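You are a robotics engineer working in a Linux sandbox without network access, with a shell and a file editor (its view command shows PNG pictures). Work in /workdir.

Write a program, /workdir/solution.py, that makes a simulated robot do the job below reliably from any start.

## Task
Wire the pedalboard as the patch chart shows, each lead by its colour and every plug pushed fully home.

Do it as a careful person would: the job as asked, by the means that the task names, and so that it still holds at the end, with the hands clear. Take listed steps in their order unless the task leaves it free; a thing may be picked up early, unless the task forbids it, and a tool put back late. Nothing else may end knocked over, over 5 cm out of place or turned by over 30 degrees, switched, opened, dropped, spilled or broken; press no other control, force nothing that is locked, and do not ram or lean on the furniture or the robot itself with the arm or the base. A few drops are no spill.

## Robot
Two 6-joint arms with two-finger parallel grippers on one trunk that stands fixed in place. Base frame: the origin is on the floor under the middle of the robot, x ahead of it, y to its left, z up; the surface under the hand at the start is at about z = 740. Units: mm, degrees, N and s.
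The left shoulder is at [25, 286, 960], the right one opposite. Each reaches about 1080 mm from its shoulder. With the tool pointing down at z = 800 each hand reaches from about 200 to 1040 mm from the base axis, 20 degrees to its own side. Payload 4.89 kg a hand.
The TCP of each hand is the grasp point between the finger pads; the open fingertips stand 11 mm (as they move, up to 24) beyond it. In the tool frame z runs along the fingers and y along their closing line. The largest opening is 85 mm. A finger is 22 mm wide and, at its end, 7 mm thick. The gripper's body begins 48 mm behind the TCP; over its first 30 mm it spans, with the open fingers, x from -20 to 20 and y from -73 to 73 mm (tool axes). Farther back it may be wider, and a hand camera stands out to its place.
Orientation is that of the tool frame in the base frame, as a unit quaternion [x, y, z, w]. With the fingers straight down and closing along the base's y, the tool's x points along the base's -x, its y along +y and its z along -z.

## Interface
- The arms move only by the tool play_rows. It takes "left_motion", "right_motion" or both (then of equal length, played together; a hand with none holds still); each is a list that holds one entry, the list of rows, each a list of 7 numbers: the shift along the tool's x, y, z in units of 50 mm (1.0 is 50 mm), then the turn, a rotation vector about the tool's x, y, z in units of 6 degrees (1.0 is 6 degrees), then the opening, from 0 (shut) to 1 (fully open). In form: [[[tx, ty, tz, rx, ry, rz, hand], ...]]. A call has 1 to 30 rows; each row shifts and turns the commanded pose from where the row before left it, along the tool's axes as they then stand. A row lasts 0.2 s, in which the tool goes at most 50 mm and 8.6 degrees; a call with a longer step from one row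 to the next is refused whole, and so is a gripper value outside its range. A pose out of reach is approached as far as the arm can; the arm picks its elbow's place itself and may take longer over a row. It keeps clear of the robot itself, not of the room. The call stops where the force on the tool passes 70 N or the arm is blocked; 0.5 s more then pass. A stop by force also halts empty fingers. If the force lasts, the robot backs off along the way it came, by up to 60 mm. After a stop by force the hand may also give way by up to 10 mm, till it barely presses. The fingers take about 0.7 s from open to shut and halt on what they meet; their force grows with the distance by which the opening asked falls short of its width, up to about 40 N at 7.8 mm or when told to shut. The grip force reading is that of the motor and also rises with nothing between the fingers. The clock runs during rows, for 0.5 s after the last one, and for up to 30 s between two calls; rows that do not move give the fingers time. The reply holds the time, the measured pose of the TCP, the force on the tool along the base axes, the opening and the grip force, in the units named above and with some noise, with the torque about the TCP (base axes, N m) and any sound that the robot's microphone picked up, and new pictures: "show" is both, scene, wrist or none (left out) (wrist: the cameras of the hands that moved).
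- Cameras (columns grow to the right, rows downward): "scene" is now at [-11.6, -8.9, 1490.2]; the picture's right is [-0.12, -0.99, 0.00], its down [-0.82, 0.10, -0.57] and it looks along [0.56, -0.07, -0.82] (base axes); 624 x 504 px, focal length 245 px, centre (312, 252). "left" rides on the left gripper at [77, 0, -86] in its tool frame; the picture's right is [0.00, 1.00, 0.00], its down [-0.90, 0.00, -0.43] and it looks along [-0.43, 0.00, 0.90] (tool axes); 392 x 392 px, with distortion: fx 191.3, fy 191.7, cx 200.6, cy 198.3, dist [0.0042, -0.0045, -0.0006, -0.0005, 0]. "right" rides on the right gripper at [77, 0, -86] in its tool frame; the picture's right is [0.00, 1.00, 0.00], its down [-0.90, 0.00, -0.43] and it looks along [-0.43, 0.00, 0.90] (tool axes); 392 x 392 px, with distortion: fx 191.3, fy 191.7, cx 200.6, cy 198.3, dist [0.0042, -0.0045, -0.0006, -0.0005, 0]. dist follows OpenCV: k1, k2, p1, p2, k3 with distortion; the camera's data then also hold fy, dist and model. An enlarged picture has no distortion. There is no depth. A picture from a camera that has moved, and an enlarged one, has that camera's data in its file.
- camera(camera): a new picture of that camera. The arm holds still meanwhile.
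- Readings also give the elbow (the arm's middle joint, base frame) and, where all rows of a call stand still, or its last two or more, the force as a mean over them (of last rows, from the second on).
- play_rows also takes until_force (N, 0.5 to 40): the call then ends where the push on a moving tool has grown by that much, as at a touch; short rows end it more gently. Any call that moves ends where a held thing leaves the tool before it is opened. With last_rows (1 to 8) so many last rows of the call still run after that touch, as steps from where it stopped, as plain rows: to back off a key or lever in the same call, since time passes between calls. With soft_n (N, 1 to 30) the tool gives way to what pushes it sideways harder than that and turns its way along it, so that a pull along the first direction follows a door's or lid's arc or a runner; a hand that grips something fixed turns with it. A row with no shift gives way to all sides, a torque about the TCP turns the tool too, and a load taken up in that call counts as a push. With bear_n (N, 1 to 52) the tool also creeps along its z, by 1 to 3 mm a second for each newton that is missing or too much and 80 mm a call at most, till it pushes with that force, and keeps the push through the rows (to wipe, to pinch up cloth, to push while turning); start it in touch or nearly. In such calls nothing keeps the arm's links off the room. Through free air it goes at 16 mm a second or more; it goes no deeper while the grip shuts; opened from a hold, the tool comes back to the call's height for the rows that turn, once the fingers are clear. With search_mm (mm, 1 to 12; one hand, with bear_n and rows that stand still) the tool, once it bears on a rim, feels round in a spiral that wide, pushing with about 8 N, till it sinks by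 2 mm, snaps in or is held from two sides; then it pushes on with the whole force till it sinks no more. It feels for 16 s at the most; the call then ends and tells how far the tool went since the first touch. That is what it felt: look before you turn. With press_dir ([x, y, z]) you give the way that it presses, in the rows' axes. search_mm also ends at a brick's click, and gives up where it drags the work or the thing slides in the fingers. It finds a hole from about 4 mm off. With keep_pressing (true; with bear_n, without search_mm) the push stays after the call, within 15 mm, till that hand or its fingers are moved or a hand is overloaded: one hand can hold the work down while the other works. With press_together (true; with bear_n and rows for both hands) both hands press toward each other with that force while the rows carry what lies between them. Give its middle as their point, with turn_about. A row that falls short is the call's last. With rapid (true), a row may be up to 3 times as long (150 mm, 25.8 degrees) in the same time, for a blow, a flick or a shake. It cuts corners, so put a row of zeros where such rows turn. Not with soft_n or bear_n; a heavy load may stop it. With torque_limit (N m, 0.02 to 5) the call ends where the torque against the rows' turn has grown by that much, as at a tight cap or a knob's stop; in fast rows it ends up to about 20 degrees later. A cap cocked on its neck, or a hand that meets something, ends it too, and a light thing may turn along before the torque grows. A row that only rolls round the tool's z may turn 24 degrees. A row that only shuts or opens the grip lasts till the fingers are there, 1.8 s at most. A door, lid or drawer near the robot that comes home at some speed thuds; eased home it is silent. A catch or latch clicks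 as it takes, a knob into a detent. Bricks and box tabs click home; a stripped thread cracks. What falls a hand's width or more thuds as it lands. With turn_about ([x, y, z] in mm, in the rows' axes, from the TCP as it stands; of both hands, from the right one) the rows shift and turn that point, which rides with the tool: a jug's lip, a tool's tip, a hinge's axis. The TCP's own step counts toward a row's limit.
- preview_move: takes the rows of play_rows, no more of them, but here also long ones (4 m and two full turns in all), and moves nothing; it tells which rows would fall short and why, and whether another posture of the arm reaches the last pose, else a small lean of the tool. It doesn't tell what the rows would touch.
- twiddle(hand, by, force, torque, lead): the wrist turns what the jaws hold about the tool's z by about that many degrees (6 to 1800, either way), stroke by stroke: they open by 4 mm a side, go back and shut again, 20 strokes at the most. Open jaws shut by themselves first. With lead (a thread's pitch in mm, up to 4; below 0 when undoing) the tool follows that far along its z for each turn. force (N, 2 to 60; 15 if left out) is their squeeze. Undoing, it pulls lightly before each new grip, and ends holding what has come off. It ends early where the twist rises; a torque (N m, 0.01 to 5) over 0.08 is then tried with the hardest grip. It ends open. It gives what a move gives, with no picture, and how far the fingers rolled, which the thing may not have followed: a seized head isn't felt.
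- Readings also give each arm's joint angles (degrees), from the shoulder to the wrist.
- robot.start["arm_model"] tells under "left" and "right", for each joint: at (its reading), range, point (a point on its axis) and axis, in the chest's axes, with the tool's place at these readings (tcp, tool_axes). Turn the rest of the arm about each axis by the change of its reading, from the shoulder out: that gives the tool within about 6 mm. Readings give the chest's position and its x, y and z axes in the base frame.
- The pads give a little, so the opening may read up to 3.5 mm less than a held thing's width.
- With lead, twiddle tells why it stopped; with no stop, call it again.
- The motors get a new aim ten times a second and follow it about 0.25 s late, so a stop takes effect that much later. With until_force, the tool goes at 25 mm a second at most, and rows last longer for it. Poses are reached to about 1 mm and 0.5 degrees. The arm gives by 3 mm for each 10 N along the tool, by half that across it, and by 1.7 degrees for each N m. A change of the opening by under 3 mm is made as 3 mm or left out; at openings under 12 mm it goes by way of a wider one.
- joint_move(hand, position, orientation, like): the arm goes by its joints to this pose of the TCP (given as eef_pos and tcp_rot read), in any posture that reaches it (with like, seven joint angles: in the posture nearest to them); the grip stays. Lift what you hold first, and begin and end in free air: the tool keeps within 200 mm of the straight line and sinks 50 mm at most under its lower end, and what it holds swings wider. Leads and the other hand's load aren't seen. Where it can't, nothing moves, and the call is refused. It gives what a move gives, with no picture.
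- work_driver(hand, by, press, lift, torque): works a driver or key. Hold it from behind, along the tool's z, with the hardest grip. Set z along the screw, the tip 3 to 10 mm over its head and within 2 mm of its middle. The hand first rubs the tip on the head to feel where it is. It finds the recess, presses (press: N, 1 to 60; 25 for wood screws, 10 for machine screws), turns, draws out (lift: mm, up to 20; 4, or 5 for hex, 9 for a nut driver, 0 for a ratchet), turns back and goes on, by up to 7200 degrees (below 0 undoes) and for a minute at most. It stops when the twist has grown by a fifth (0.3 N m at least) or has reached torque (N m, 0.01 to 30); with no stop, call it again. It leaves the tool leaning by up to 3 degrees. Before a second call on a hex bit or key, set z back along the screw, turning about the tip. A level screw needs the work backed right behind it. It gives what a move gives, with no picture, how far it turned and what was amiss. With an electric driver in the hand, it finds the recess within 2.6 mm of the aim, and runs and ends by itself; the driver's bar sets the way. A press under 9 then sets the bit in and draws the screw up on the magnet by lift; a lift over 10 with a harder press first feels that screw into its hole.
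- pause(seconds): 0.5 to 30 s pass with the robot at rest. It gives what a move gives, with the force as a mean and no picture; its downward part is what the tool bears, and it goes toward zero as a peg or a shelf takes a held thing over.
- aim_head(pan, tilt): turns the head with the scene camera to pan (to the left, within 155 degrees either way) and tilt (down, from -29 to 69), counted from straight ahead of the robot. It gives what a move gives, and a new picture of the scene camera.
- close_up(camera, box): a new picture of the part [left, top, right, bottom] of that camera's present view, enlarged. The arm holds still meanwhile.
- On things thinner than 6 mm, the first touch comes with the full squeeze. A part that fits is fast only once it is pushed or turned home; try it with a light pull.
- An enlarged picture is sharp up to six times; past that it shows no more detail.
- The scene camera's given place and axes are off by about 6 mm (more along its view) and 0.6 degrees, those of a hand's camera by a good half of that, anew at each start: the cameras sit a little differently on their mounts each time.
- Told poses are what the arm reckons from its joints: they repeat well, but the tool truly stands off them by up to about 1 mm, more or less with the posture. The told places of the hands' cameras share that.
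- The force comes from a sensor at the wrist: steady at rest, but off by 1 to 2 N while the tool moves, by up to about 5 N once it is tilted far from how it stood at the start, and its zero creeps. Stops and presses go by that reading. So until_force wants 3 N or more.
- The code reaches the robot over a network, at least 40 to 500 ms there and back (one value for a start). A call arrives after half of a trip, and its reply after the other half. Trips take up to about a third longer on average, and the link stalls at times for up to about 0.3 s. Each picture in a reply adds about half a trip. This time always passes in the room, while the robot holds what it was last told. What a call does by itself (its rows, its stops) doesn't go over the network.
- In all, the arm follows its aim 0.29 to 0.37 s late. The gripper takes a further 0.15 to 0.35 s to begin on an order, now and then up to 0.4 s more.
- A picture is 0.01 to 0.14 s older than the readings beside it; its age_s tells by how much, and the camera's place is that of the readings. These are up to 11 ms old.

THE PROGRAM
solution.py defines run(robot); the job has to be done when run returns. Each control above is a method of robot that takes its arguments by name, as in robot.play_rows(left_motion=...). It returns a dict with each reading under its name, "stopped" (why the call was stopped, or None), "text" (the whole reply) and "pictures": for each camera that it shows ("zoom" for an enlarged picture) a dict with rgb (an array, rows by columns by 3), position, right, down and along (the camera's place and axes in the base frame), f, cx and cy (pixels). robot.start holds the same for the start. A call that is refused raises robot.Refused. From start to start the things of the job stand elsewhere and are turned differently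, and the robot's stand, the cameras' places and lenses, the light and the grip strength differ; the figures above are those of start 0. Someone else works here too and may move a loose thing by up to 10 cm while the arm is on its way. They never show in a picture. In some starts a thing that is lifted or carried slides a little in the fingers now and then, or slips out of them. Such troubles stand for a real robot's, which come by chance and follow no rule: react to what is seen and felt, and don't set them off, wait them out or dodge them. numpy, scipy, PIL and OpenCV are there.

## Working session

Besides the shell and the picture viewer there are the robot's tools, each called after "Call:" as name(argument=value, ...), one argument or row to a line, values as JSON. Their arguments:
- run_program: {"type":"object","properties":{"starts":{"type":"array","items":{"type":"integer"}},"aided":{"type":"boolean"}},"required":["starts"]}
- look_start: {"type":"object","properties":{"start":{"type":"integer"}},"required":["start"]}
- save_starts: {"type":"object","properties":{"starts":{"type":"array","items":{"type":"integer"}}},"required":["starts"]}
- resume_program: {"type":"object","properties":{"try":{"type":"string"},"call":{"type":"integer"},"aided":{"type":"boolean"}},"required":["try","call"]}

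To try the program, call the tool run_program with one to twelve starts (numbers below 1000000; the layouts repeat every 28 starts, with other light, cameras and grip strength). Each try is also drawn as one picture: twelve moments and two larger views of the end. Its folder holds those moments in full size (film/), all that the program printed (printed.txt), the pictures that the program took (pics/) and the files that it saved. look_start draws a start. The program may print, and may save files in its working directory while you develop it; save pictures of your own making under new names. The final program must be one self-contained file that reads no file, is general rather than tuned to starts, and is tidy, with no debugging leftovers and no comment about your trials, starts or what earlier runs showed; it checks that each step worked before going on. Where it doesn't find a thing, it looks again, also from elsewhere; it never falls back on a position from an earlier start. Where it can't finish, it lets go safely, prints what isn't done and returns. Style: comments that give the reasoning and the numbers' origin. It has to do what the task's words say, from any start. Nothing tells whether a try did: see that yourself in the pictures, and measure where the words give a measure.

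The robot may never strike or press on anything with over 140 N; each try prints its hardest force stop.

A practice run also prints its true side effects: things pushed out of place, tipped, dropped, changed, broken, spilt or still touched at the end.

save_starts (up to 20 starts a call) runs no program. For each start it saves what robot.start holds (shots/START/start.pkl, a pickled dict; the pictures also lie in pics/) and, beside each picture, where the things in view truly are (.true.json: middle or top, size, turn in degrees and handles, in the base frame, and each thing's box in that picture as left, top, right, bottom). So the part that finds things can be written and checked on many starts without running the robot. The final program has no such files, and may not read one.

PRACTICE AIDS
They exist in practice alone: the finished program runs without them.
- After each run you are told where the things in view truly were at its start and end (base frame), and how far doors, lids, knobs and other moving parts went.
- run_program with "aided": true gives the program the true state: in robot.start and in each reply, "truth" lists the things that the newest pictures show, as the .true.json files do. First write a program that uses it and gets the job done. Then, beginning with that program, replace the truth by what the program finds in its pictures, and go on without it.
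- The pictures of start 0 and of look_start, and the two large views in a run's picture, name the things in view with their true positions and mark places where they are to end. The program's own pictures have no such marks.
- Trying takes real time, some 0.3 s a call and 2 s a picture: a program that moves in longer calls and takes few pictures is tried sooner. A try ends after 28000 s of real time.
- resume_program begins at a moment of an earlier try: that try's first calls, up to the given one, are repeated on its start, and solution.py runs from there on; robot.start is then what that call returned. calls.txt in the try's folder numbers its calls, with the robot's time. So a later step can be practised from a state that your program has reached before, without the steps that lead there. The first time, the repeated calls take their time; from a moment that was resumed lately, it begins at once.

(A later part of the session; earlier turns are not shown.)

```bash
cd /workdir/dev && cat parts/60_job.py
```

```text
# ---------------------------------------------------------------- the job

class Setback(Exception):
    """A step didn't work; the hand lets go, and the job goes on from a new look."""


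class Stuck(Exception):
    """The job can't go on."""


class Wiring:
    """Finds the jacks, reads the chart, and plugs the leads in with the right hand."""

    # A plug snaps home with its pin 29 mm deep. On the way it takes 16 N, at which the arm gives
    # by 4.5 mm; the board begins to slide at about 25 N.
    HOME, GIVE = 29., 4.5
    # Places (right, inward, up) of the hand's camera from which the mat is searched.
    VIEWPOINTS = (0., -178., 336.), (-190., -130., 280.), (220., -130., 280.), (0., -290., 300.)

    def __init__(self, robot):
        self.robot = robot
        self.arm = Arm(robot, 'right')
        self.head, self.eye = Camera(robot, 'scene'), HandCamera(robot, self.arm)
        self.bench = 740.       # as the task says; feel_bench measures it
        self.board = None
        self.board_known = False
        self.top = None         # the last survey
        self.names = None       # (box colour, length of the word): jack
        self.wanted = {}        # jack: colour of its lead
        self.plugged = set()
        self.pressed = []       # the jack of each plug that was pressed a further time
        self.tries = []         # the colour of each try that didn't end with a plug in a jack
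        self.hold = None        # of a held plug: its colour, and the fingertips' place on it

    # ---- moving

    def feel(self, *poses, guard, speed=200., what):
        if not self.arm.go(*poses, guard=guard, speed=speed):
            raise Setback(f'stopped {what}')

    def travel(self, tcp, heading, lean, **options):
        """Go to a pose high over the bench, or as near to it as the arm reaches."""
        while self.arm.posture(tcp, heading, lean)[0] > self.arm.STRETCH:
            tcp = tcp - 10. * along(heading_of(tcp - self.arm.base))
        if not self.arm.go((tcp, heading, lean), **options):
            raise Setback('stopped on the way')

    def park(self):
        """Out of the head's view of the bench."""
        self.travel(np.array([400., -430., 1080.]), 0., 0.)

    def rise(self):
        """Draw the fingers out along their length, till their tips are well over the pedals."""
        pointing = self.arm.aim_axes[:, 2]
        way = (self.bench + 120. - self.arm.aim[2]) / pointing[2] - FINGER_REACH
        if way < 0.:
            self.arm.shift(way * pointing, speed=120.)

    def lower(self):
        """Bring the fingertips down to the mat, or onto what lies there."""
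        corner = FINGER_WIDTH / 2. * np.sin(np.radians(self.arm.lean))
        self.arm.shift((self.bench + 1. + corner - self.tips()[2]) * UP, guard=4.)

    def tips(self):
        return self.arm.tcp + FINGER_REACH * self.arm.axes[:, 2]

    # ---- the board and the chart

    def find_board_roughly(self):
        self.park()
        for pan, tilt, zoom in ((3., 40., 1.7), (3., 40., 1.), (25., 45., 1.3), (-20., 45., 1.3), (0., 55., 1.)):
            self.head.whole = View(self.robot.aim_head(pan=pan, tilt=tilt)['pictures']['scene'])
            board = rough_board(self.head.picture(self.head.whole.middle, zoom), self.bench)
            if board is not None:
                return board
        raise Stuck('the pedalboard was not found')

    def sight_jacks(self, board, jacks, right, turn, slope, distance, lean):
        """Look at the row of jacks from a place given by its bearing from a point of the row."""
        target, heading = board.at(right), board.heading + turn
        back = np.sin(np.radians(slope)) * UP - np.cos(np.radians(slope)) * along(heading)
        self.travel(*self.eye.pose_at(target + distance * back, heading, lean))
        view = self.eye.look(target, 1.9)
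        board, holes = match_jacks(view, board, find_holes(view, board, -290., 290., 45.), jacks)
        return board, (view, holes)

    def measure_board(self):
        """Find the open jacks, and the first time read their names. Seen from well different sides,
        the same holes also tell how the hand's camera truly sits on its mount."""
        jacks = [jack for jack in range(len(Board.JACKS)) if jack not in self.plugged]
        for higher in (0., 8., -6.):
            board, sightings = self.find_board_roughly(), []
            self.travel(board.at(0., -180., 260.), board.heading, 0.)
            for right, turn, slope, distance, lean in ((-110., 0., 45., 290., 20.), (110., 0., 45., 290., 20.),
                                                       (60., 35., 55., 230., 10.), (-60., -35., 55., 230., 10.),
                                                       (0., 0., 30., 260., 40.)):
                board, sighting = self.sight_jacks(board, jacks, right, turn, slope + higher, distance, lean)
                sightings.append(sighting)
            if 2 * len({jack for _, holes in sightings for jack in holes}) <= len(jacks):
                continue
            board, mount, miss = fit_board(sightings, board, self.eye.mount, self.names is None)
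            if miss < 0.6:
                self.names = self.names or name_jacks(sightings, board)
                if self.names:
                    self.board, self.eye.mount = board, mount
                    return
        raise Stuck('the jacks were not all found and named')

    def read_patch(self):
        """The chart stands behind the board. Two pictures of it must read alike."""
        self.park()
        readings = []
        for up, right, zoom in itertools.product((165., 230., 100.), (-30., 80., -140.), (4., 3.2)):
            chart = read_chart(self.head.look(self.board.at(right, 260., up), zoom))
            if chart is not None:
                wanted = {int(self.names[end]): colour for colour, ends in chart.items() for end in ends}
                if wanted in readings:
                    self.wanted = wanted
                    return
                readings.append(wanted)
        raise Stuck('the patch chart could not be read')

    def look_down(self, viewpoint):
        self.travel(*self.eye.pose_at(self.board.at(*viewpoint), self.board.heading, 0.), opening=24.)
        view = self.eye.picture(self.eye.whole.middle, 1.)
        return TopView(view, self.board, self.board.at(0., -120.), 420, 260, self.bench)

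    def survey(self):
        """Look at the whole mat, and see that the board is still where it was."""
        if self.board_known:
            before, self.top = self.top, self.look_down(self.VIEWPOINTS[0])
            self.board_known = not self.board.has_moved(before.view, self.top.view)
        if not self.board_known:
            self.measure_board()
            self.top = self.look_down(self.VIEWPOINTS[0])
            self.board_known = True

    def feel_bench(self):
        """The plugs are taken 1 mm over the mat, so its height is felt, on its barest spot."""
        right, inward, _ = np.moveaxis(self.board.local(self.top.points), -1, 0)
        room = room_around(~self.top.mat) * (np.abs(right) < 200.) * (inward < -70.)
        spot = self.top.points[np.unravel_index(room.argmax(), room.shape)] - Plug.RADIUS * UP
        self.travel(*tool_pose(spot + 100. * UP, self.board.heading, 0.), opening=14.)
        self.feel(tool_pose(spot + 10. * UP, self.board.heading, 0.), guard=4., what='over the bare mat')
        if self.arm.go(tool_pose(spot - 12. * UP, self.board.heading, 0.), speed=4., guard=3.):
            raise Stuck('the bench was not felt where it was seen')
        self.bench = self.tips()[2]
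        self.rise()

    # ---- choosing

    def open_jacks(self, colour):
        return [jack for jack in sorted(self.wanted) if self.wanted[jack] == colour and jack not in self.plugged]

    def socket(self, jack):
        """The mouth of a jack. Its height is counted from the bench as felt, like that of the plugs."""
        return np.r_[self.board.jack(jack)[:2], self.bench + Board.JACK_HEIGHT]

    def seated(self, jack, out=0.):
        """The plug of this jack, standing out of it by so much."""
        return Plug(self.wanted[jack], self.socket(jack) - (Plug.SHOULDER + out) * self.board.inward, self.board.heading)

    def loose_plugs(self, top):
        """The plugs on the mat, best first; those that are in their jacks may show over it too."""
        plugs = []
        for colour in top.paint:
            if self.open_jacks(colour):
                seated = [top.pixels(self.seated(jack).middle) for jack in self.plugged if self.wanted[jack] == colour]
                plugs += [plug for plug in top.plugs(colour) if all(
                    np.linalg.norm(top.pixels(plug.middle) - pixel) > 14. for pixel in seated)]
        return self.best_of(plugs)

    def best_of(self, plugs):
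        """Of these sightings, the best for as many different plugs as are still loose."""
        kept = []
        for plug in sorted(plugs, key=lambda plug: -plug.score):
            mates = [other for other in kept if other.colour == plug.colour]
            if len(mates) < len(self.open_jacks(plug.colour)) and all(other.room_at(plug.middle) > 4. for other in mates):
                kept.append(plug)
        return kept

    def find_plugs(self):
        """Where a plug is hidden or doubtful (a clear one scores 0.8 or more), look from elsewhere."""
        plugs = self.loose_plugs(self.top)
        for viewpoint in self.VIEWPOINTS[1:]:
            if sum(plug.score > 0.78 for plug in plugs) < len(self.wanted) - len(self.plugged):
                plugs = self.best_of(plugs + self.loose_plugs(self.look_down(viewpoint)))
        if not plugs:
            raise Setback('no loose plug is to be seen')
        return plugs

    def choose(self, plugs):
        """The next (plug, jack). A lead is finished before the next is begun, unless it keeps
        failing. Leads with short ways go first, so that the long ones are laid over the rest."""
        jobs = []
        for plug in plugs:
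            jacks = self.open_jacks(plug.colour)
            mate = next((other for other in plugs if other.colour == plug.colour and other is not plug), plug)
            way = max(np.linalg.norm((plug.middle + mate.middle) / 2. - self.board.jack(jack)) for jack in jacks)
            right, mate_right = (self.board.local(other.middle)[0] for other in (plug, mate))
            for jack in jacks:
                # The cable is stiff. The other plug stays put if it lies about half the cable's
                # 380 mm from this jack; nearer it is shoved against the board, farther it is towed.
                span = np.linalg.norm(mate.middle - self.board.jack(jack))
                cost = max(180. - span, 1.5 * (span - 180.))
                # The cable curls if the plug is carried across the other one, less so if that
                # happens after it is plugged.
                cost += 250. * ((right - mate_right) * (Board.JACKS[jack] - mate_right) < 0.)
                cost += 60. * ((right < mate_right) != (jack == jacks[0]))
                cost += 300. * (self.lean_for(plug, jack) is None)
                jobs.append(((self.tries.count(plug.colour) // 4, len(jacks), round(way), cost), plug, jack))
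        return min(jobs, key=lambda job: job[0])[1:]

    def lean_for(self, thing, jack=None):
        """The least lean with which the arm reaches the thing (and its jack), and the hand keeps
        off the board and the plugs in it; None if there is none."""
        rooms = {}
        for lean in np.arange(0., 26., 2.5):
            tips = tips_on(thing, lean)
            places = [(tips, thing.heading), (tips + 85. * UP, thing.heading)]
            if jack is not None:
                places.append((tips_on(self.seated(jack, -8.), lean), self.board.heading))
            if all(self.arm.reaches(*tool_pose(place, heading, lean)) for place, heading in places):
                outline = hand_outline(tips, thing.heading, lean, 2. * thing.RADIUS + 10.)
                rooms[lean] = min(self.board.clearance(outline, self.plugged), 5.)
        return max(rooms, key=rooms.get) if rooms and max(rooms.values()) > 2. else None

    def free_spot(self, plug):
        """Where to lay this plug: on bare mat, in easy reach, and not far from where it is."""
        room = room_around(~self.top.mat)
        ends = [self.board.jack(jack) for jack in self.plugged if self.wanted[jack] == plug.colour]

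        def merit(spot):
            way = np.linalg.norm((spot.middle - plug.middle)[:2])
            taut = max([0.] + [np.linalg.norm(spot.middle - end) - 260. for end in ends])
            bare = self.top.sample(room, spot.at(np.array([-24., -12., 0., 12., 26., 40.]))) + [8., 0., 0., 0., 8., 8.]
            return min(bare.min(), 22.) - 0.06 * abs(way - 40.) - 0.3 * taut

        spots = [Plug(plug.colour, np.r_[self.board.at(right, inward)[:2], self.bench + Plug.RADIUS], self.board.heading)
                 for right in np.arange(-240., 281., 8.) for inward in np.arange(-190., -89., 10.)]
        return next(spot for spot in sorted(spots, key=merit, reverse=True)
                    if self.arm.reaches(*tool_pose(tips_on(spot, 0.) + 85. * UP, spot.heading, 0.)))

    # ---- taking a plug

    def clutter_round(self, plug, top):
        """Find the plug again in a closer view, and what lies round it."""
        plugs = self.loose_plugs(top)
        own = [other for other in plugs if other.colour == plug.colour]
        if not own:
            raise Setback('it is no longer where it was')
        plug = min(own, key=lambda other: np.linalg.norm(other.middle - plug.middle))
        plugs.remove(plug)
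        return Clutter(top, plug, plugs, {self.wanted[jack] for jack in self.plugged}, self.plugged)

    def look_over(self, plug):
        """Look at the plug and its cable, wherever it lies and however it is turned."""
        board, middle = self.board, plug.at(-60.)
        self.travel(*self.eye.pose_at(middle + 290. * UP - 100. * board.inward, board.heading, 15.), opening=85.)
        return self.clutter_round(plug, TopView(self.eye.look(middle, 1.6), board, middle, 160, 160, self.bench))

    def hover(self, plug, lean):
        """Look at the plug from where the hand will come down."""
        tcp, heading, lean = tool_pose(tips_on(plug, lean), plug.heading, lean)
        self.travel(tcp - 150. * tool_axes(heading, lean)[:, 2], heading, lean, opening=24.)
        view = self.eye.look(plug.at(-15.), 1.8)
        return self.clutter_round(plug, TopView(view, self.board, plug.middle, 110, 110, self.bench))

    def look_closely(self, plug, jack):
        """Look again till two views agree on the plug."""
        for _ in range(3):
            lean = self.lean_for(plug, jack)
            clutter = self.look_over(plug) if lean is None else self.hover(plug, lean)
            before, plug = plug, clutter.plug
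            if np.linalg.norm(plug.middle - before.middle) < 10. and abs(wrap(plug.heading - before.heading)) < 15.:
                return clutter
        raise Setback('it shows in another place each time')

    def take(self, grasp):
        """Bring the fingers down and shut them."""
        arm, heading = self.arm, grasp.thing.heading
        back = -tool_axes(heading, grasp.lean)[:, 2]

        def pose(shift, over):
            return tool_pose(grasp.tips + shift + over * back / back[2], heading, grasp.lean)

        if grasp.entry is None:
            self.travel(*pose(grasp.aside, 85.), opening=grasp.opening)
            self.feel(pose(grasp.aside, 18.), guard=5., what='over the plug')
        else:
            self.travel(*pose(grasp.entry, 85.), opening=0.)
            self.feel(pose(grasp.entry, 17.), pose(grasp.aside, 17.), guard=8., what='between the cables')
            arm.grip(grasp.opening)
        self.feel(pose(grasp.aside, 0.), speed=10., guard=5., what='beside the plug')
        if np.linalg.norm(grasp.aside) > 1.:
            arm.go(pose(0., 0.), speed=15.)
        arm.grip(0.)

    def begin_hold(self, plug):
        """The fingers have shut on this plug, if they stand a barrel's width apart."""
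        if abs(self.arm.gap - 13.7) > 1.6:
            raise Setback(f'the fingers shut to {self.arm.gap} mm')
        offset = self.tips() - plug.middle
        self.hold = plug.colour, offset @ along(self.arm.heading), offset[2]

    def held_plug(self):
        colour, ahead, up = self.hold
        return Plug(colour, self.tips() - ahead * along(self.arm.heading) - up * UP, self.arm.heading)

    def holding(self, plug):
        """The tool's pose that has the held plug lie like this one."""
        return tool_pose(plug.at(self.hold[1], 0., self.hold[2]), plug.heading, self.arm.lean)

    def check_hold(self):
        """See where the plug sits between the fingers. Returns the view, and how far to the left it is."""
        held = self.held_plug()
        view = self.eye.look(held.at(15.), 2.8)
        shift = plug_shift(view, held)
        note('in hand', shift, self.hold)
        if shift is None:
            raise Setback('no plug is seen between the fingers')
        self.hold = held.colour, self.hold[1] - shift[0], self.hold[2]
        return view, shift[1]

    def way_out(self, pin_covered):
        """The poses that lift the held plug over the pedals' height. It is first drawn back from
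        the board, from under a seated plug, or from under a cable that lies over its pin."""
        held, arm = self.held_plug(), self.arm
        body = np.vstack([hand_outline(self.tips(), arm.heading, arm.lean, arm.gap), held.at(np.arange(-24., 43., 6.))])

        def merit(back):
            room = min(self.board.clearance(body + held.at(-back, 0., up) - held.middle, self.plugged)
                       for up in np.arange(0., 81., 5.))
            return min(room, 7.) + 2. * (pin_covered and back > 30.) - 0.02 * back

        start = arm.aim - max(np.arange(0., 61., 12.), key=merit) * along(held.heading)
        return [(start + up * UP, arm.heading, arm.lean) for up in (3., 80.)]

    # ---- plugging it in

    def line_up(self, jack):
        """With the pin just before the jack, see both in one picture, so that the camera's errors
        cancel. The board creeps a little with each push, and is corrected by what is seen."""
        view, left = self.check_hold()
        near = Board(self.socket(jack), self.board.heading)
        holes = [near.local(view.on_plane(pixel, near.middle, UP)) for pixel in find_holes(view, near, -16., 16., 18.)]
        # Either the board has been moved, or, if it happens again, a cable hides the jack.
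        if not holes and self.wanted[jack] not in self.tries:
            self.board_known = False
            raise Setback('the jack is not to be seen')
        right, inward, _ = min(holes, key=np.linalg.norm, default=np.zeros(3))
        note('jack', jack, 'seen', right, inward)
        self.board = Board(self.board.at(right, inward), self.board.heading)
        place = self.seated(jack, self.HOME + 4.)
        self.arm.go(self.holding(Plug(place.colour, place.at(0., -left), place.heading)), speed=30.)

    def depth(self, jack):
        """How deep the held plug's pin is in the jack."""
        return (self.held_plug().at(Plug.TIP) - self.socket(jack)) @ self.board.inward

    def push(self, jack, depth, guard, speed=8.):
        """Push the pin straight in, toward this depth, and ease off. False if the force stopped it."""
        arm, inward = self.arm, self.board.inward
        reached = arm.shift((depth - self.depth(jack)) * inward, speed=speed, guard=guard)
        note('push', depth, reached, 'snapped', arm.snapped, 'depth', self.depth(jack), 'force', -arm.force @ inward)
        if reached:
            arm.shift((arm.tcp - arm.aim) @ inward * inward, speed=20.)
        return reached

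    def push_home(self, jack):
        """Push till the plug snaps in: as far as it should take, and then farther and harder."""
        for beyond, guard in ((self.GIVE, 24.), (2. * self.GIVE, 30.)):
            if not self.arm.snapped:
                self.push(jack, self.HOME + beyond, guard)

    def release(self):
        self.hold = None
        self.arm.grip(25.)
        self.rise()

    def plug_in(self, plug, jack):
        tries = self.tries.count(plug.colour)
        clutter = self.look_closely(plug, jack)
        plug = clutter.plug
        lean = self.lean_for(plug, jack)
        grasp = None if lean is None else Grasp(clutter, plug, lean)
        note('grasp', grasp, 'covered', clutter.pin_covered)
        # A finger may part two plugs that lie close; if not, the plug is moved to a better place.
        if grasp is None or grasp.room < (0. if tries else -2.) or tries % 3 == 2:
            self.drag_out(plug)
            return
        self.take(grasp)
        self.begin_hold(plug)
        self.check_hold()
        # The cable may drag others along, which takes up to 7 N; after a snag it may take more.
        over, before = self.seated(jack, self.HOME + 25.), self.seated(jack, self.HOME + 12.)
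        over.middle += 43. * UP
        self.feel(*self.way_out(clutter.pin_covered), self.holding(over), self.holding(before),
                  guard=7. + 2. * min(tries, 3), what='with the plug in hand')
        self.line_up(jack)
        self.arm.snapped = False
        if not self.push(jack, 9., guard=8., speed=6.):
            self.arm.search(self.board.inward)
            note('search', self.depth(jack), self.arm.reply['stopped'])
            if self.depth(jack) < 6.:
                raise Setback('the pin did not find the hole')
        self.push_home(jack)
        if not self.arm.snapped and (self.depth(jack) < 15. or self.arm.gap < 10.):
            raise Setback('it did not go in')
        self.plugged.add(jack)
        self.tries = [colour for colour in self.tries if colour != plug.colour]
        self.release()
        if not self.arm.snapped:
            self.press_again(jack)

    def press_again(self, jack):
        """Take a plug that stands in its jack afresh, well behind its shoulder, and push it home."""
        self.pressed.append(jack)
        plug = self.seated(jack, 10.)
        lean = next((lean for lean in np.arange(5., 31., 5.) if self.arm.reaches(
            *tool_pose(tips_on(plug, lean) + 20. * self.board.inward + 50. * UP, plug.heading, lean))), 30.)
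        self.travel(*tool_pose(tips_on(plug, lean) + 70. * UP, plug.heading, lean), opening=24.)
        shift = plug_shift(self.eye.look(plug.middle, 3.), plug, 16.)
        note('press', jack, shift)
        plug = self.seated(jack, 2. if shift is None else 10. - shift[0])
        self.feel(tool_pose(tips_on(plug, lean) - 3. * self.board.inward, plug.heading, lean), guard=5., what='over the jack')
        self.arm.grip(0.)
        if self.arm.gap < 3.:
            self.plugged.remove(jack)
        self.begin_hold(plug)
        self.arm.snapped = False
        self.push_home(jack)
        self.release()

    def standing_out(self):
        """The jacks whose plugs aren't seen in line with the rest; home, they are within 1 mm."""
        self.travel(*self.eye.pose_at(self.board.at(0., -130., 280.), self.board.heading, 0.), opening=85.)
        seen = {}
        for box, right in enumerate(Board.BOXES):
            view = self.eye.look(self.board.at(right, -22.), 4.)
            for jack in (2 * box, 2 * box + 1):
                shift = plug_shift(view, self.seated(jack, 3.))
                if shift is not None:
                    seen[jack] = shift[0]
        if 2 * len(seen) <= len(self.wanted):
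            raise Stuck('the plugs could not be checked')
        slope = np.median([(seen[a] - seen[b]) / (Board.JACKS[a] - Board.JACKS[b]) for a, b in itertools.combinations(seen, 2)])
        level = {jack: ahead - slope * Board.JACKS[jack] for jack, ahead in seen.items()}
        line = np.median(list(level.values()))
        note('check', line - 3., [line - level.get(jack, -99.) for jack in sorted(self.wanted)])
        return [jack for jack in sorted(self.wanted) if line - level.get(jack, -np.inf) > 1.2]

    # ---- setbacks

    def drag_out(self, plug):
        """Tow a plug that can't be taken where it lies to a free spot, by its cable."""
        arm, clutter = self.arm, self.look_over(plug)
        plug, grasps = clutter.plug, {}
        # The fingers need 15 mm of bare cable behind the boot.
        for number, stretch in list(enumerate(clutter.cable, 1))[2::2]:
            lean = self.lean_for(stretch)
            if lean is not None:
                grasps[5. * number - plug.BOOT] = Grasp(clutter, stretch, lean)
        if not grasps:
            raise Setback('neither the plug nor its cable can be reached')
        length = max(grasps, key=lambda length: min(grasps[length].room, 4.) - 0.02 * length
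                     - 0.15 * grasps[length].lean - (grasps[length].entry is not None))
        spot = self.free_spot(plug)
        note('drag', plug, length, grasps[length], 'to', spot)
        self.take(grasps[length])
        if arm.gap < 1.:
            raise Setback('the fingers missed the cable')
        arm.go((arm.aim - 35. * along(arm.heading) + 12. * UP, arm.heading, arm.lean),
               tool_pose(spot.at(-length, 0., 15.), spot.heading, 0.), guard=7.)
        self.lower()
        self.release()

    def let_go(self):
        """Lay a held plug down on a free spot, and lift the hand clear."""
        arm = self.arm
        if self.hold is not None and arm.gap > 10.:
            # Straight back first, out of the jack and away from the row.
            arm.shift(-np.clip(self.board.local(self.held_plug().middle)[1] + 80., 0., 70.) * self.board.inward, guard=25.)
            spot = self.free_spot(self.held_plug())
            note('lay down', spot)
            spot.middle += 70. * UP
            arm.go(self.holding(spot), guard=7.)
            self.lower()
        if arm.opening == 0. and arm.gap > 0.5:
            arm.grip(max(arm.gap + 10., 12.))
        self.hold = None
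        self.rise()

    # ---- the whole

    def step(self):
        """Do the next thing that the job needs; True when there is none."""
        if self.wanted and len(self.plugged) == len(self.wanted):
            faults = self.standing_out()
            if any(self.pressed.count(jack) >= 2 for jack in faults):
                raise Stuck('a plug is not seen fully home, though it was pressed twice')
            for jack in faults:
                self.press_again(jack)
            return not faults
        self.survey()
        if not self.wanted:
            self.feel_bench()
            self.read_patch()
            return False
        plug, jack = self.choose(self.find_plugs())
        try:
            self.plug_in(plug, jack)
        finally:
            if jack not in self.plugged:
                self.tries.append(plug.colour)
        return False

    def work(self):
        # The left hand isn't needed, and leaves the head's view of the bench.
        Arm(self.robot, 'left').go((np.array([330., 430., 1080.]), 0., 0.))
        # The job takes 12 steps if all goes well.
        for _ in range(MAX_STEPS):
            try:
                if self.step():
                    return
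            except Setback as setback:
                print(f'Setback: {setback}.')
                self.let_go()
        raise Stuck('too many setbacks')


MAX_STEPS = 26


def run(robot):
    wiring = Wiring(robot)
    try:
        wiring.work()
        print('All leads are plugged as the chart shows, and seen fully home.')
    except (Stuck, robot.Refused) as reason:
        wiring.let_go()
        missing = [colour for jack, colour in wiring.wanted.items() if jack not in wiring.plugged]
        print(f'Not done: {reason}. Plugs left out: {(", ".join(missing) or "none") if wiring.wanted else "all"}.')
```

```bash
cd /workdir/dev && cat parts/20_board.py parts/40_leads.py
```

```text
# ---------------------------------------------------------------- the pedalboard

class Board:
    """The row of jacks: its middle, and the heading in which the plugs go in."""

    # Five boxes 95 mm apart, each with two jacks 38 mm apart, 44 mm over the bench.
    BOXES = 95. * np.arange(-2, 3)
    JACKS = np.ravel(BOXES[:, None] + [-19., 19.])
    JACK_HEIGHT = 44.
    # Middle and half size (right, inward, up) of the board itself and of the pedals with their knobs.
    BLOCKS = np.array([[(0., 72., -30.5), (245., 75., 13.5)], [(0., 66., 0.), (227., 66., 36.)]])

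    def __init__(self, middle, heading):
        self.middle, self.heading = np.array(middle, float), heading
        self.inward, self.right = along(heading), along(heading - 90.)

    def at(self, right, inward=0., up=0.):
        return self.middle + right * self.right + inward * self.inward + up * UP

    def jack(self, number):
        return self.at(self.JACKS[number])

    def local(self, points):
        return (points - self.middle) @ np.column_stack([self.right, self.inward, UP])

    def clearance(self, points, plugged):
        """Least distance of the points to the board, its pedals and the plugs in these jacks."""
        parts = [(middle, half, 0.) for middle, half in self.BLOCKS]
        parts += [((self.JACKS[jack], -17., 0.), (0., 17., 0.), 7.) for jack in plugged]
        points = self.local(points)
        return min(np.linalg.norm(np.maximum(np.abs(points - middle) - half, 0.), axis=-1).min() - radius
                   for middle, half, radius in parts)

    def has_moved(self, before, after):
        """Compare the board's front in two views from one place, whatever their exposure. A new
        plug changes a twentieth of it, a shift of 10 mm over a third."""
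        points = grid(self.middle, self.right, UP, np.arange(-260., 260., 2.), np.arange(-50., 24., 2.))
        before, after = (cv2.GaussianBlur(view.sample(points), (0, 0), 1.) for view in (before, after))
        changed = np.abs(before / np.median(before) - after / np.median(after)).max(axis=2) > 0.35
        note('changed', 100. * changed.mean())
        return changed.mean() > 0.33


def box_colour(rgb):
    """Which box has this paint; the chart's tabs are printed in the same colours."""
    hue, saturation, _ = hsv_of(np.median(rgb.reshape(-1, 3), axis=0)[None, None])[:, 0, 0]
    if saturation < 0.22:
        return 'grey'
    return min(BOX_HUES, key=lambda name: abs(wrap(hue - BOX_HUES[name])))


def rough_board(view, bench):
    """The board from the head's picture, to some 30 mm: the big pink and light blue patches at
    the height of the pedals' tops lie a whole number of boxes apart."""
    step = 3.
    points = grid(np.array([1400., 700., bench + 66.]), along(-90.), along(180.),
                  np.arange(0., 1400., step), np.arange(0., 1100., step))
    hue, saturation, value = hsv_of(view.sample(points))
    patches = []
    for name in ('pink', 'blue'):
        mask = (abs(wrap(hue - BOX_HUES[name])) < 15.) & (saturation > 0.3) & (value > 0.12)
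        # Closing bridges the label and the knobs. A pedal then covers 6000 to 14000 mm2.
        mask = cv2.morphologyEx(mask.astype(np.uint8), cv2.MORPH_CLOSE, np.ones((9, 9)))
        patches.append([points[blob[:, 1], blob[:, 0]].mean(axis=0)
                        for blob in blobs(mask, 5000. / step ** 2) if len(blob) * step ** 2 < 20000.])
    for pink, blue in itertools.product(*patches):
        # The blue pedal stands in the middle, the pink one two places to its left. The patches
        # take in the front faces too, so their middles lie only 45 mm behind the jacks.
        if abs(np.linalg.norm(blue - pink) - 190.) < 25.:
            heading = heading_of(blue - pink) + 90.
            return Board(np.r_[blue[:2], bench + Board.JACK_HEIGHT] - 45. * along(heading), heading)
    return None


def find_holes(view, board, left, right, height):
    """Pixels of the jacks in a strip of the board's front: dark 7.5 mm holes in 14 mm nuts."""
    step = 0.4
    points = grid(board.middle, board.right, UP, np.arange(left, right, step), np.arange(-height, height, step))
    light = view.sample(points).mean(axis=2)
    x, y = np.meshgrid(*[np.arange(-17, 18) * step] * 2)
    radius, sector = np.hypot(x, y), np.floor(np.degrees(np.arctan2(y, x)) / 45.) % 8

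    def mean_over(mask):
        return cv2.filter2D(light, -1, mask / mask.sum(), borderType=cv2.BORDER_CONSTANT)

    hole = mean_over(radius < 2.8)
    nut = np.array([mean_over((radius > 4.5) & (radius < 6.6) & (sector == k)) for k in range(8)])
    # Letters and knobs are dark too, but not light all the way round.
    ringed = (nut.min(axis=0) - hole) / (nut.mean(axis=0) + 0.05)
    contrast = cv2.GaussianBlur(nut.mean(axis=0) - mean_over(radius < 3.7), (0, 0), 1.)
    pixels = []
    for row, column in np.argwhere((contrast == cv2.dilate(contrast, np.ones((21, 21)))) & (ringed > 0.22)):
        near = (slice(max(row - 5, 0), row + 6), slice(max(column - 5, 0), column + 6))
        weight = np.maximum(contrast[near] - 0.7 * contrast[row, column], 0.)
        pixels.append(view.project(np.tensordot(weight, points[near], 2) / weight.sum()))
    return pixels


def match_jacks(view, board, pixels, jacks):
    """Number the holes by the placing of these jacks that explains most of them; it must lie within
    half a box of the expected one, as the row repeats. Returns the board and {jack: pixel}."""
    best = board, {}
    if not pixels:
        return best
    points = view.on_plane(pixels, board.middle, UP)
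    trials = [(point, board.heading) for point in points]
    trials += [(a, heading_of(b - a) + 90.) for a, b in itertools.permutations(points, 2)
               if abs(wrap(heading_of(b - a) + 90. - board.heading)) < 10.]
    least = np.inf
    for (point, heading), offset in itertools.product(trials, Board.JACKS[jacks]):
        trial = Board(point - offset * along(heading - 90.), heading)
        if abs(board.local(trial.middle)[0]) > 46. or abs(board.local(trial.middle)[1]) > 60.:
            continue
        misses = np.linalg.norm(trial.at(Board.JACKS[jacks, None])[:, None] - points, axis=2)
        # A wrong height stretches the row by a few per cent; of equals the nearest placing wins.
        cost = np.minimum(misses.min(axis=1), 8.).sum() + 0.02 * np.linalg.norm(trial.middle - board.middle)
        if cost < least:
            least = cost
            best = trial, {k: pixels[row.argmin()] for k, row in zip(jacks, misses) if row.min() < 6.}
    return best


def fit_board(sightings, board, mount, fit_mount):
    """The board's pose, and if asked the hand camera's true seat on its mount, from holes seen
    in several views: [(view, {jack: pixel})]. Returns both and the mean miss in mm."""
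    # The seat is off by about 3 mm and 0.35 degrees; a sighting is good to about 0.4 mm.
    slack = np.r_[30., 30., 3., 3., np.array([3., 3., 3., .35, .35, .35]) * (1. if fit_mount else 1e-3)]

    def unpack(x):
        x = x * slack
        return Board(board.middle + x[:3], board.heading + x[3]), mount + x[4:]

    def misses(x):
        trial, seat = unpack(x)
        rows = []
        for view, holes in sightings:
            view.remount(seat)
            for number, pixel in holes.items():
                jack = trial.jack(number)
                rows.append((view.project(jack) - pixel) * np.linalg.norm(jack - view.place) / view.f)
        return np.concatenate(rows)

    fit = least_squares(lambda x: np.r_[misses(x) / 0.4, x], np.zeros(10), loss='soft_l1', f_scale=2.)
    return *unpack(fit.x), float(np.abs(misses(fit.x)).mean())


def word_length(rgb):
    """Width over height of the one word on an evenly coloured patch: it grows with the number of
    letters, whatever their size."""
    light = rgb.mean(axis=2)
    paper = np.median(np.r_[light[0], light[-1], light[:, 0], light[:, -1]])
    ink = np.abs(light - paper)
    spans = []
    for profile in (ink.max(axis=0), np.percentile(ink, 85, axis=1)):
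        spans.append(np.ptp(np.flatnonzero(profile >= 0.5 * np.percentile(profile, 90))) + 1)
    return spans[0] / spans[1]


def name_jacks(sightings, board):
    """{(box colour, 'short' or 'long'): jack}. Of a box's two words the short one is IN or SEND,
    the long one OUT or RETURN. None if the pictures leave a doubt."""
    names, step = {}, 0.25
    for box, offset in enumerate(Board.BOXES):
        views = [view for view, holes in sightings if 2 * box in holes and 2 * box + 1 in holes]
        if not views:
            return None

        def front(right, half_width, bottom, top):
            points = grid(board.at(right), board.right, UP,
                          np.arange(-half_width, half_width, step), np.arange(bottom, top, step))
            return np.mean([view.sample(points) for view in views], axis=0)

        colour = box_colour(front(offset, 8., -10., 5.))
        # The words stand 10 to 19 mm over the jacks, each in its half of the 70 mm front.
        lengths = [word_length(front(offset + side * 17., 16.5, 8.5, 19.5)) for side in (-1., 1.)]
        if max(lengths) < 1.1 * min(lengths):
            return None
        names[colour, 'short'], names[colour, 'long'] = 2 * box + np.argsort(lengths)
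    return names if len(names) == len(Board.JACKS) else None


# ---------------------------------------------------------------- the leads

class Plug:
    """A plug on the mat: the middle of its barrel, and the heading of its pin."""

    # From the barrel's middle: the barrel is 26 x 14 mm, the pin ends 42 ahead, the boot 24 behind.
    RADIUS, SHOULDER, TIP, BOOT = 7., 13., 42., -24.

    def __init__(self, colour, middle, heading, score=1.):
        self.colour, self.middle, self.heading, self.score = colour, middle, heading, score

    def at(self, ahead, left=0., up=0.):
        return self.middle + np.multiply.outer(ahead, along(self.heading)) \
            + np.multiply.outer(left, along(self.heading + 90.)) + np.multiply.outer(up, UP)

    def room_at(self, points):
        """Level distance to the plug's outline, below zero inside it."""
        ahead, left = ((points - self.middle) @ along(self.heading + turn) for turn in (0., 90.))
        room = np.inf
        for back, front, radius in ((-self.SHOULDER, self.SHOULDER, self.RADIUS), (self.BOOT, self.TIP, 3.5)):
            beyond = np.array([np.maximum(back - ahead, ahead - front), np.abs(left) - radius])
            room = np.minimum(room, np.hypot(*np.maximum(beyond, 0.)) + np.minimum(beyond.max(axis=0), 0.))
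        return room


class Stretch(Plug):
    """A short stretch of a cable, which can be taken like a thin plug."""

    RADIUS, SHOULDER = 3., 15.


def patch(aheads, lefts):
    """Points (ahead, left) that fill a rectangle."""
    return np.array(list(itertools.product(aheads, lefts)), float)


def paint_masks(rgb, mat_value):
    """Where each lead's colour is. Hue and saturation don't change with shading."""
    hue, saturation, value = hsv_of(rgb)
    misses = np.abs(wrap(hue - np.array(list(LEAD_HUES.values()))[:, None, None]))
    vivid = (saturation > 0.45) & (misses.min(axis=0) < 17.) & (value > 0.5 * mat_value)
    masks = {colour: vivid & (misses.argmin(axis=0) == k) for k, colour in enumerate(LEAD_HUES)}
    masks['white'] = (saturation < 0.2) & (value > 1.35 * mat_value)
    return masks


class TopView:
    """A picture of the mat, redrawn from above at 1 mm a pixel at the height of a lying plug."""

    def __init__(self, view, board, middle, half_width, half_depth, bench):
        self.view, self.board = view, board
        middle = np.r_[middle[:2], bench + Plug.RADIUS]
        self.points = grid(middle, board.right, -board.inward,
                           np.arange(-half_width, half_width), np.arange(-half_depth, half_depth))
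        self.rgb = view.sample(self.points)
        self.seen = view.sample(self.points, np.ones(view.rgb.shape[:2], np.float32)) > 0.99
        hue, saturation, value = hsv_of(self.rgb)
        # The mat is green. Its brightness, smoothed over 40 mm, is the measure for light and dark.
        green = self.seen & (hue > 85.) & (hue < 185.) & (saturation > 0.1) & (saturation < 0.5)
        weight = green.astype(np.float32) + 1e-3
        typical = np.median(value[green]) if green.any() else 0.4
        mat_value = cv2.blur(np.where(green, value, typical).astype(np.float32) * weight, (81, 81)) \
            / cv2.blur(weight, (81, 81))
        self.paint = {colour: mask & self.seen for colour, mask in paint_masks(self.rgb, mat_value).items()}
        self.dark = np.clip(2. * (0.85 - value / mat_value), 0., 1.) * self.seen
        self.mat = green & (value > 0.4 * mat_value) & (value < 1.35 * mat_value)
        # The floor and the pedals have the leads' colours too. Plugs are sought on the bench only:
        # there, closing over 30 mm leaves mat, and the board doesn't hide it.
        bench = cv2.morphologyEx(self.mat.astype(np.uint8), cv2.MORPH_OPEN, np.ones((5, 5)))
        bench = cv2.morphologyEx(bench, cv2.MORPH_CLOSE, np.ones((71, 71)))
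        corners = [board.at(*(middle + half * signs))
                   for middle, half in Board.BLOCKS for signs in itertools.product((-1., 1.), repeat=3)]
        self.bench = (bench > 0) & ~self.shade(np.array(corners))

    def pixels(self, points):
        """Where points appear; those that stand higher do so farther from the camera."""
        rays, corner = points - self.view.place, self.points[0, 0] - self.view.place
        return (rays * corner[2] / rays[..., 2:] - corner) @ np.column_stack([self.board.right, -self.board.inward])

    def shade(self, corners):
        """The pixels that a convex body with these corners covers."""
        hull = cv2.convexHull(np.round(self.pixels(corners)).astype(np.int32))
        return cv2.fillConvexPoly(np.zeros(self.seen.shape, np.uint8), hull, 1) > 0

    def sample(self, image, points):
        pixels = self.pixels(points).astype(np.float32)
        found = cv2.remap(image.astype(np.float32), pixels.reshape(-1, pixels.shape[-2], 2), None, cv2.INTER_LINEAR)
        return found.reshape(pixels.shape[:-1])

    def plugs(self, colour):
        """The plugs of this colour, best first: a thick patch of paint with a black boot and the
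        cable at one end. Other leads may hide some of it."""
        paint = cv2.GaussianBlur(self.paint[colour].astype(np.float32), (0, 0), 0.8)
        others = np.any([mask for name, mask in self.paint.items() if name != colour], axis=0)
        parts = [(paint, patch(np.arange(-12., 13., 2.), np.arange(-6., 7., 2.)), 1.),
                 (others, patch(np.arange(-12., 13., 2.), np.arange(-6., 7., 2.)), 0.3),
                 (paint, patch(np.arange(-12., 13., 3.), (-9., -8., 8., 9.)), -0.4),
                 (paint, patch((-16., -14.5, 14.5, 16.), np.arange(-6., 7., 2.)), -0.4),
                 (self.dark, patch(np.arange(-22., -14., 2.), (-2., 0., 2.)), 0.3),
                 (paint, patch(np.arange(-34., -25., 2.), (-1., 1.)), 0.15),
                 (paint, patch(np.arange(18., 40., 3.), (-1., 1.)), -0.3),
                 (self.mat, patch(np.arange(16., 40., 2.), (-2., 0., 2.)), -0.15)]

        def best_near(middle, heading, shifts, turns):
            poses = np.array(list(itertools.product(shifts, shifts, turns)))
            middles = middle + np.c_[poses[:, :2], np.zeros(len(poses))]
            ahead, left = (np.array([along(heading + turn + side) for turn in poses[:, 2]]) for side in (0., 90.))
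            score = sum(weight * self.sample(image, middles[:, None] + spots[:, :1] * ahead[:, None]
                                             + spots[:, 1:] * left[:, None]).mean(axis=1)
                        for image, spots, weight in parts)
            k = score.argmax()
            return middles[k], heading + poses[k, 2], score[k]

        # A cable is 5 mm thick and fills little of a blur that a barrel fills.
        thick = cv2.GaussianBlur(paint, (0, 0), 5.)
        found = []
        peaks = (thick == cv2.dilate(thick, np.ones((11, 11)))) & (thick > 0.48) & (thick < 0.99) & self.bench
        for row, column in np.argwhere(peaks):
            middle, heading, _ = best_near(self.points[row, column], 0., (-6., -3., 0., 3., 6.), np.arange(0., 360., 15.))
            middle, heading, _ = best_near(middle, heading, np.arange(-3., 4.), np.arange(-9., 10., 3.))
            found.append(Plug(colour, *best_near(middle, heading, np.arange(-0.8, 0.9, 0.4), np.arange(-2., 3.))))
        plugs = []
        for plug in sorted(found, key=lambda plug: -plug.score):
            if plug.score > 0.6 and all(other.room_at(plug.at(np.array([-10., 10.]))).min() > 4. for other in plugs):
                plugs.append(plug)
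        return plugs

    def cable(self, plug):
        """The plug's cable for up to 150 mm, a stretch every 5 mm. Looking 20 mm ahead bridges
        the places where another cable lies over it."""
        paint = cv2.GaussianBlur(self.paint[plug.colour].astype(np.float32), (0, 0), 1.5)
        point, heading, stretches = plug.at(plug.BOOT), plug.heading, []
        turns, aheads = np.arange(-30., 31., 5.), np.arange(4., 21., 4.)
        for _ in range(30):
            lines = point - aheads[:, None] * np.array([along(heading + turn) for turn in turns])[:, None]
            scores = self.sample(paint, lines) @ (1. / aheads) / np.sum(1. / aheads) - 0.003 * np.abs(turns)
            if scores.max() < 0.1:
                break
            heading += turns[scores.argmax()]
            point = point - 5. * along(heading)
            stretches.append(Stretch(plug.colour, point + (Stretch.RADIUS - plug.RADIUS) * UP, heading))
        return stretches
```

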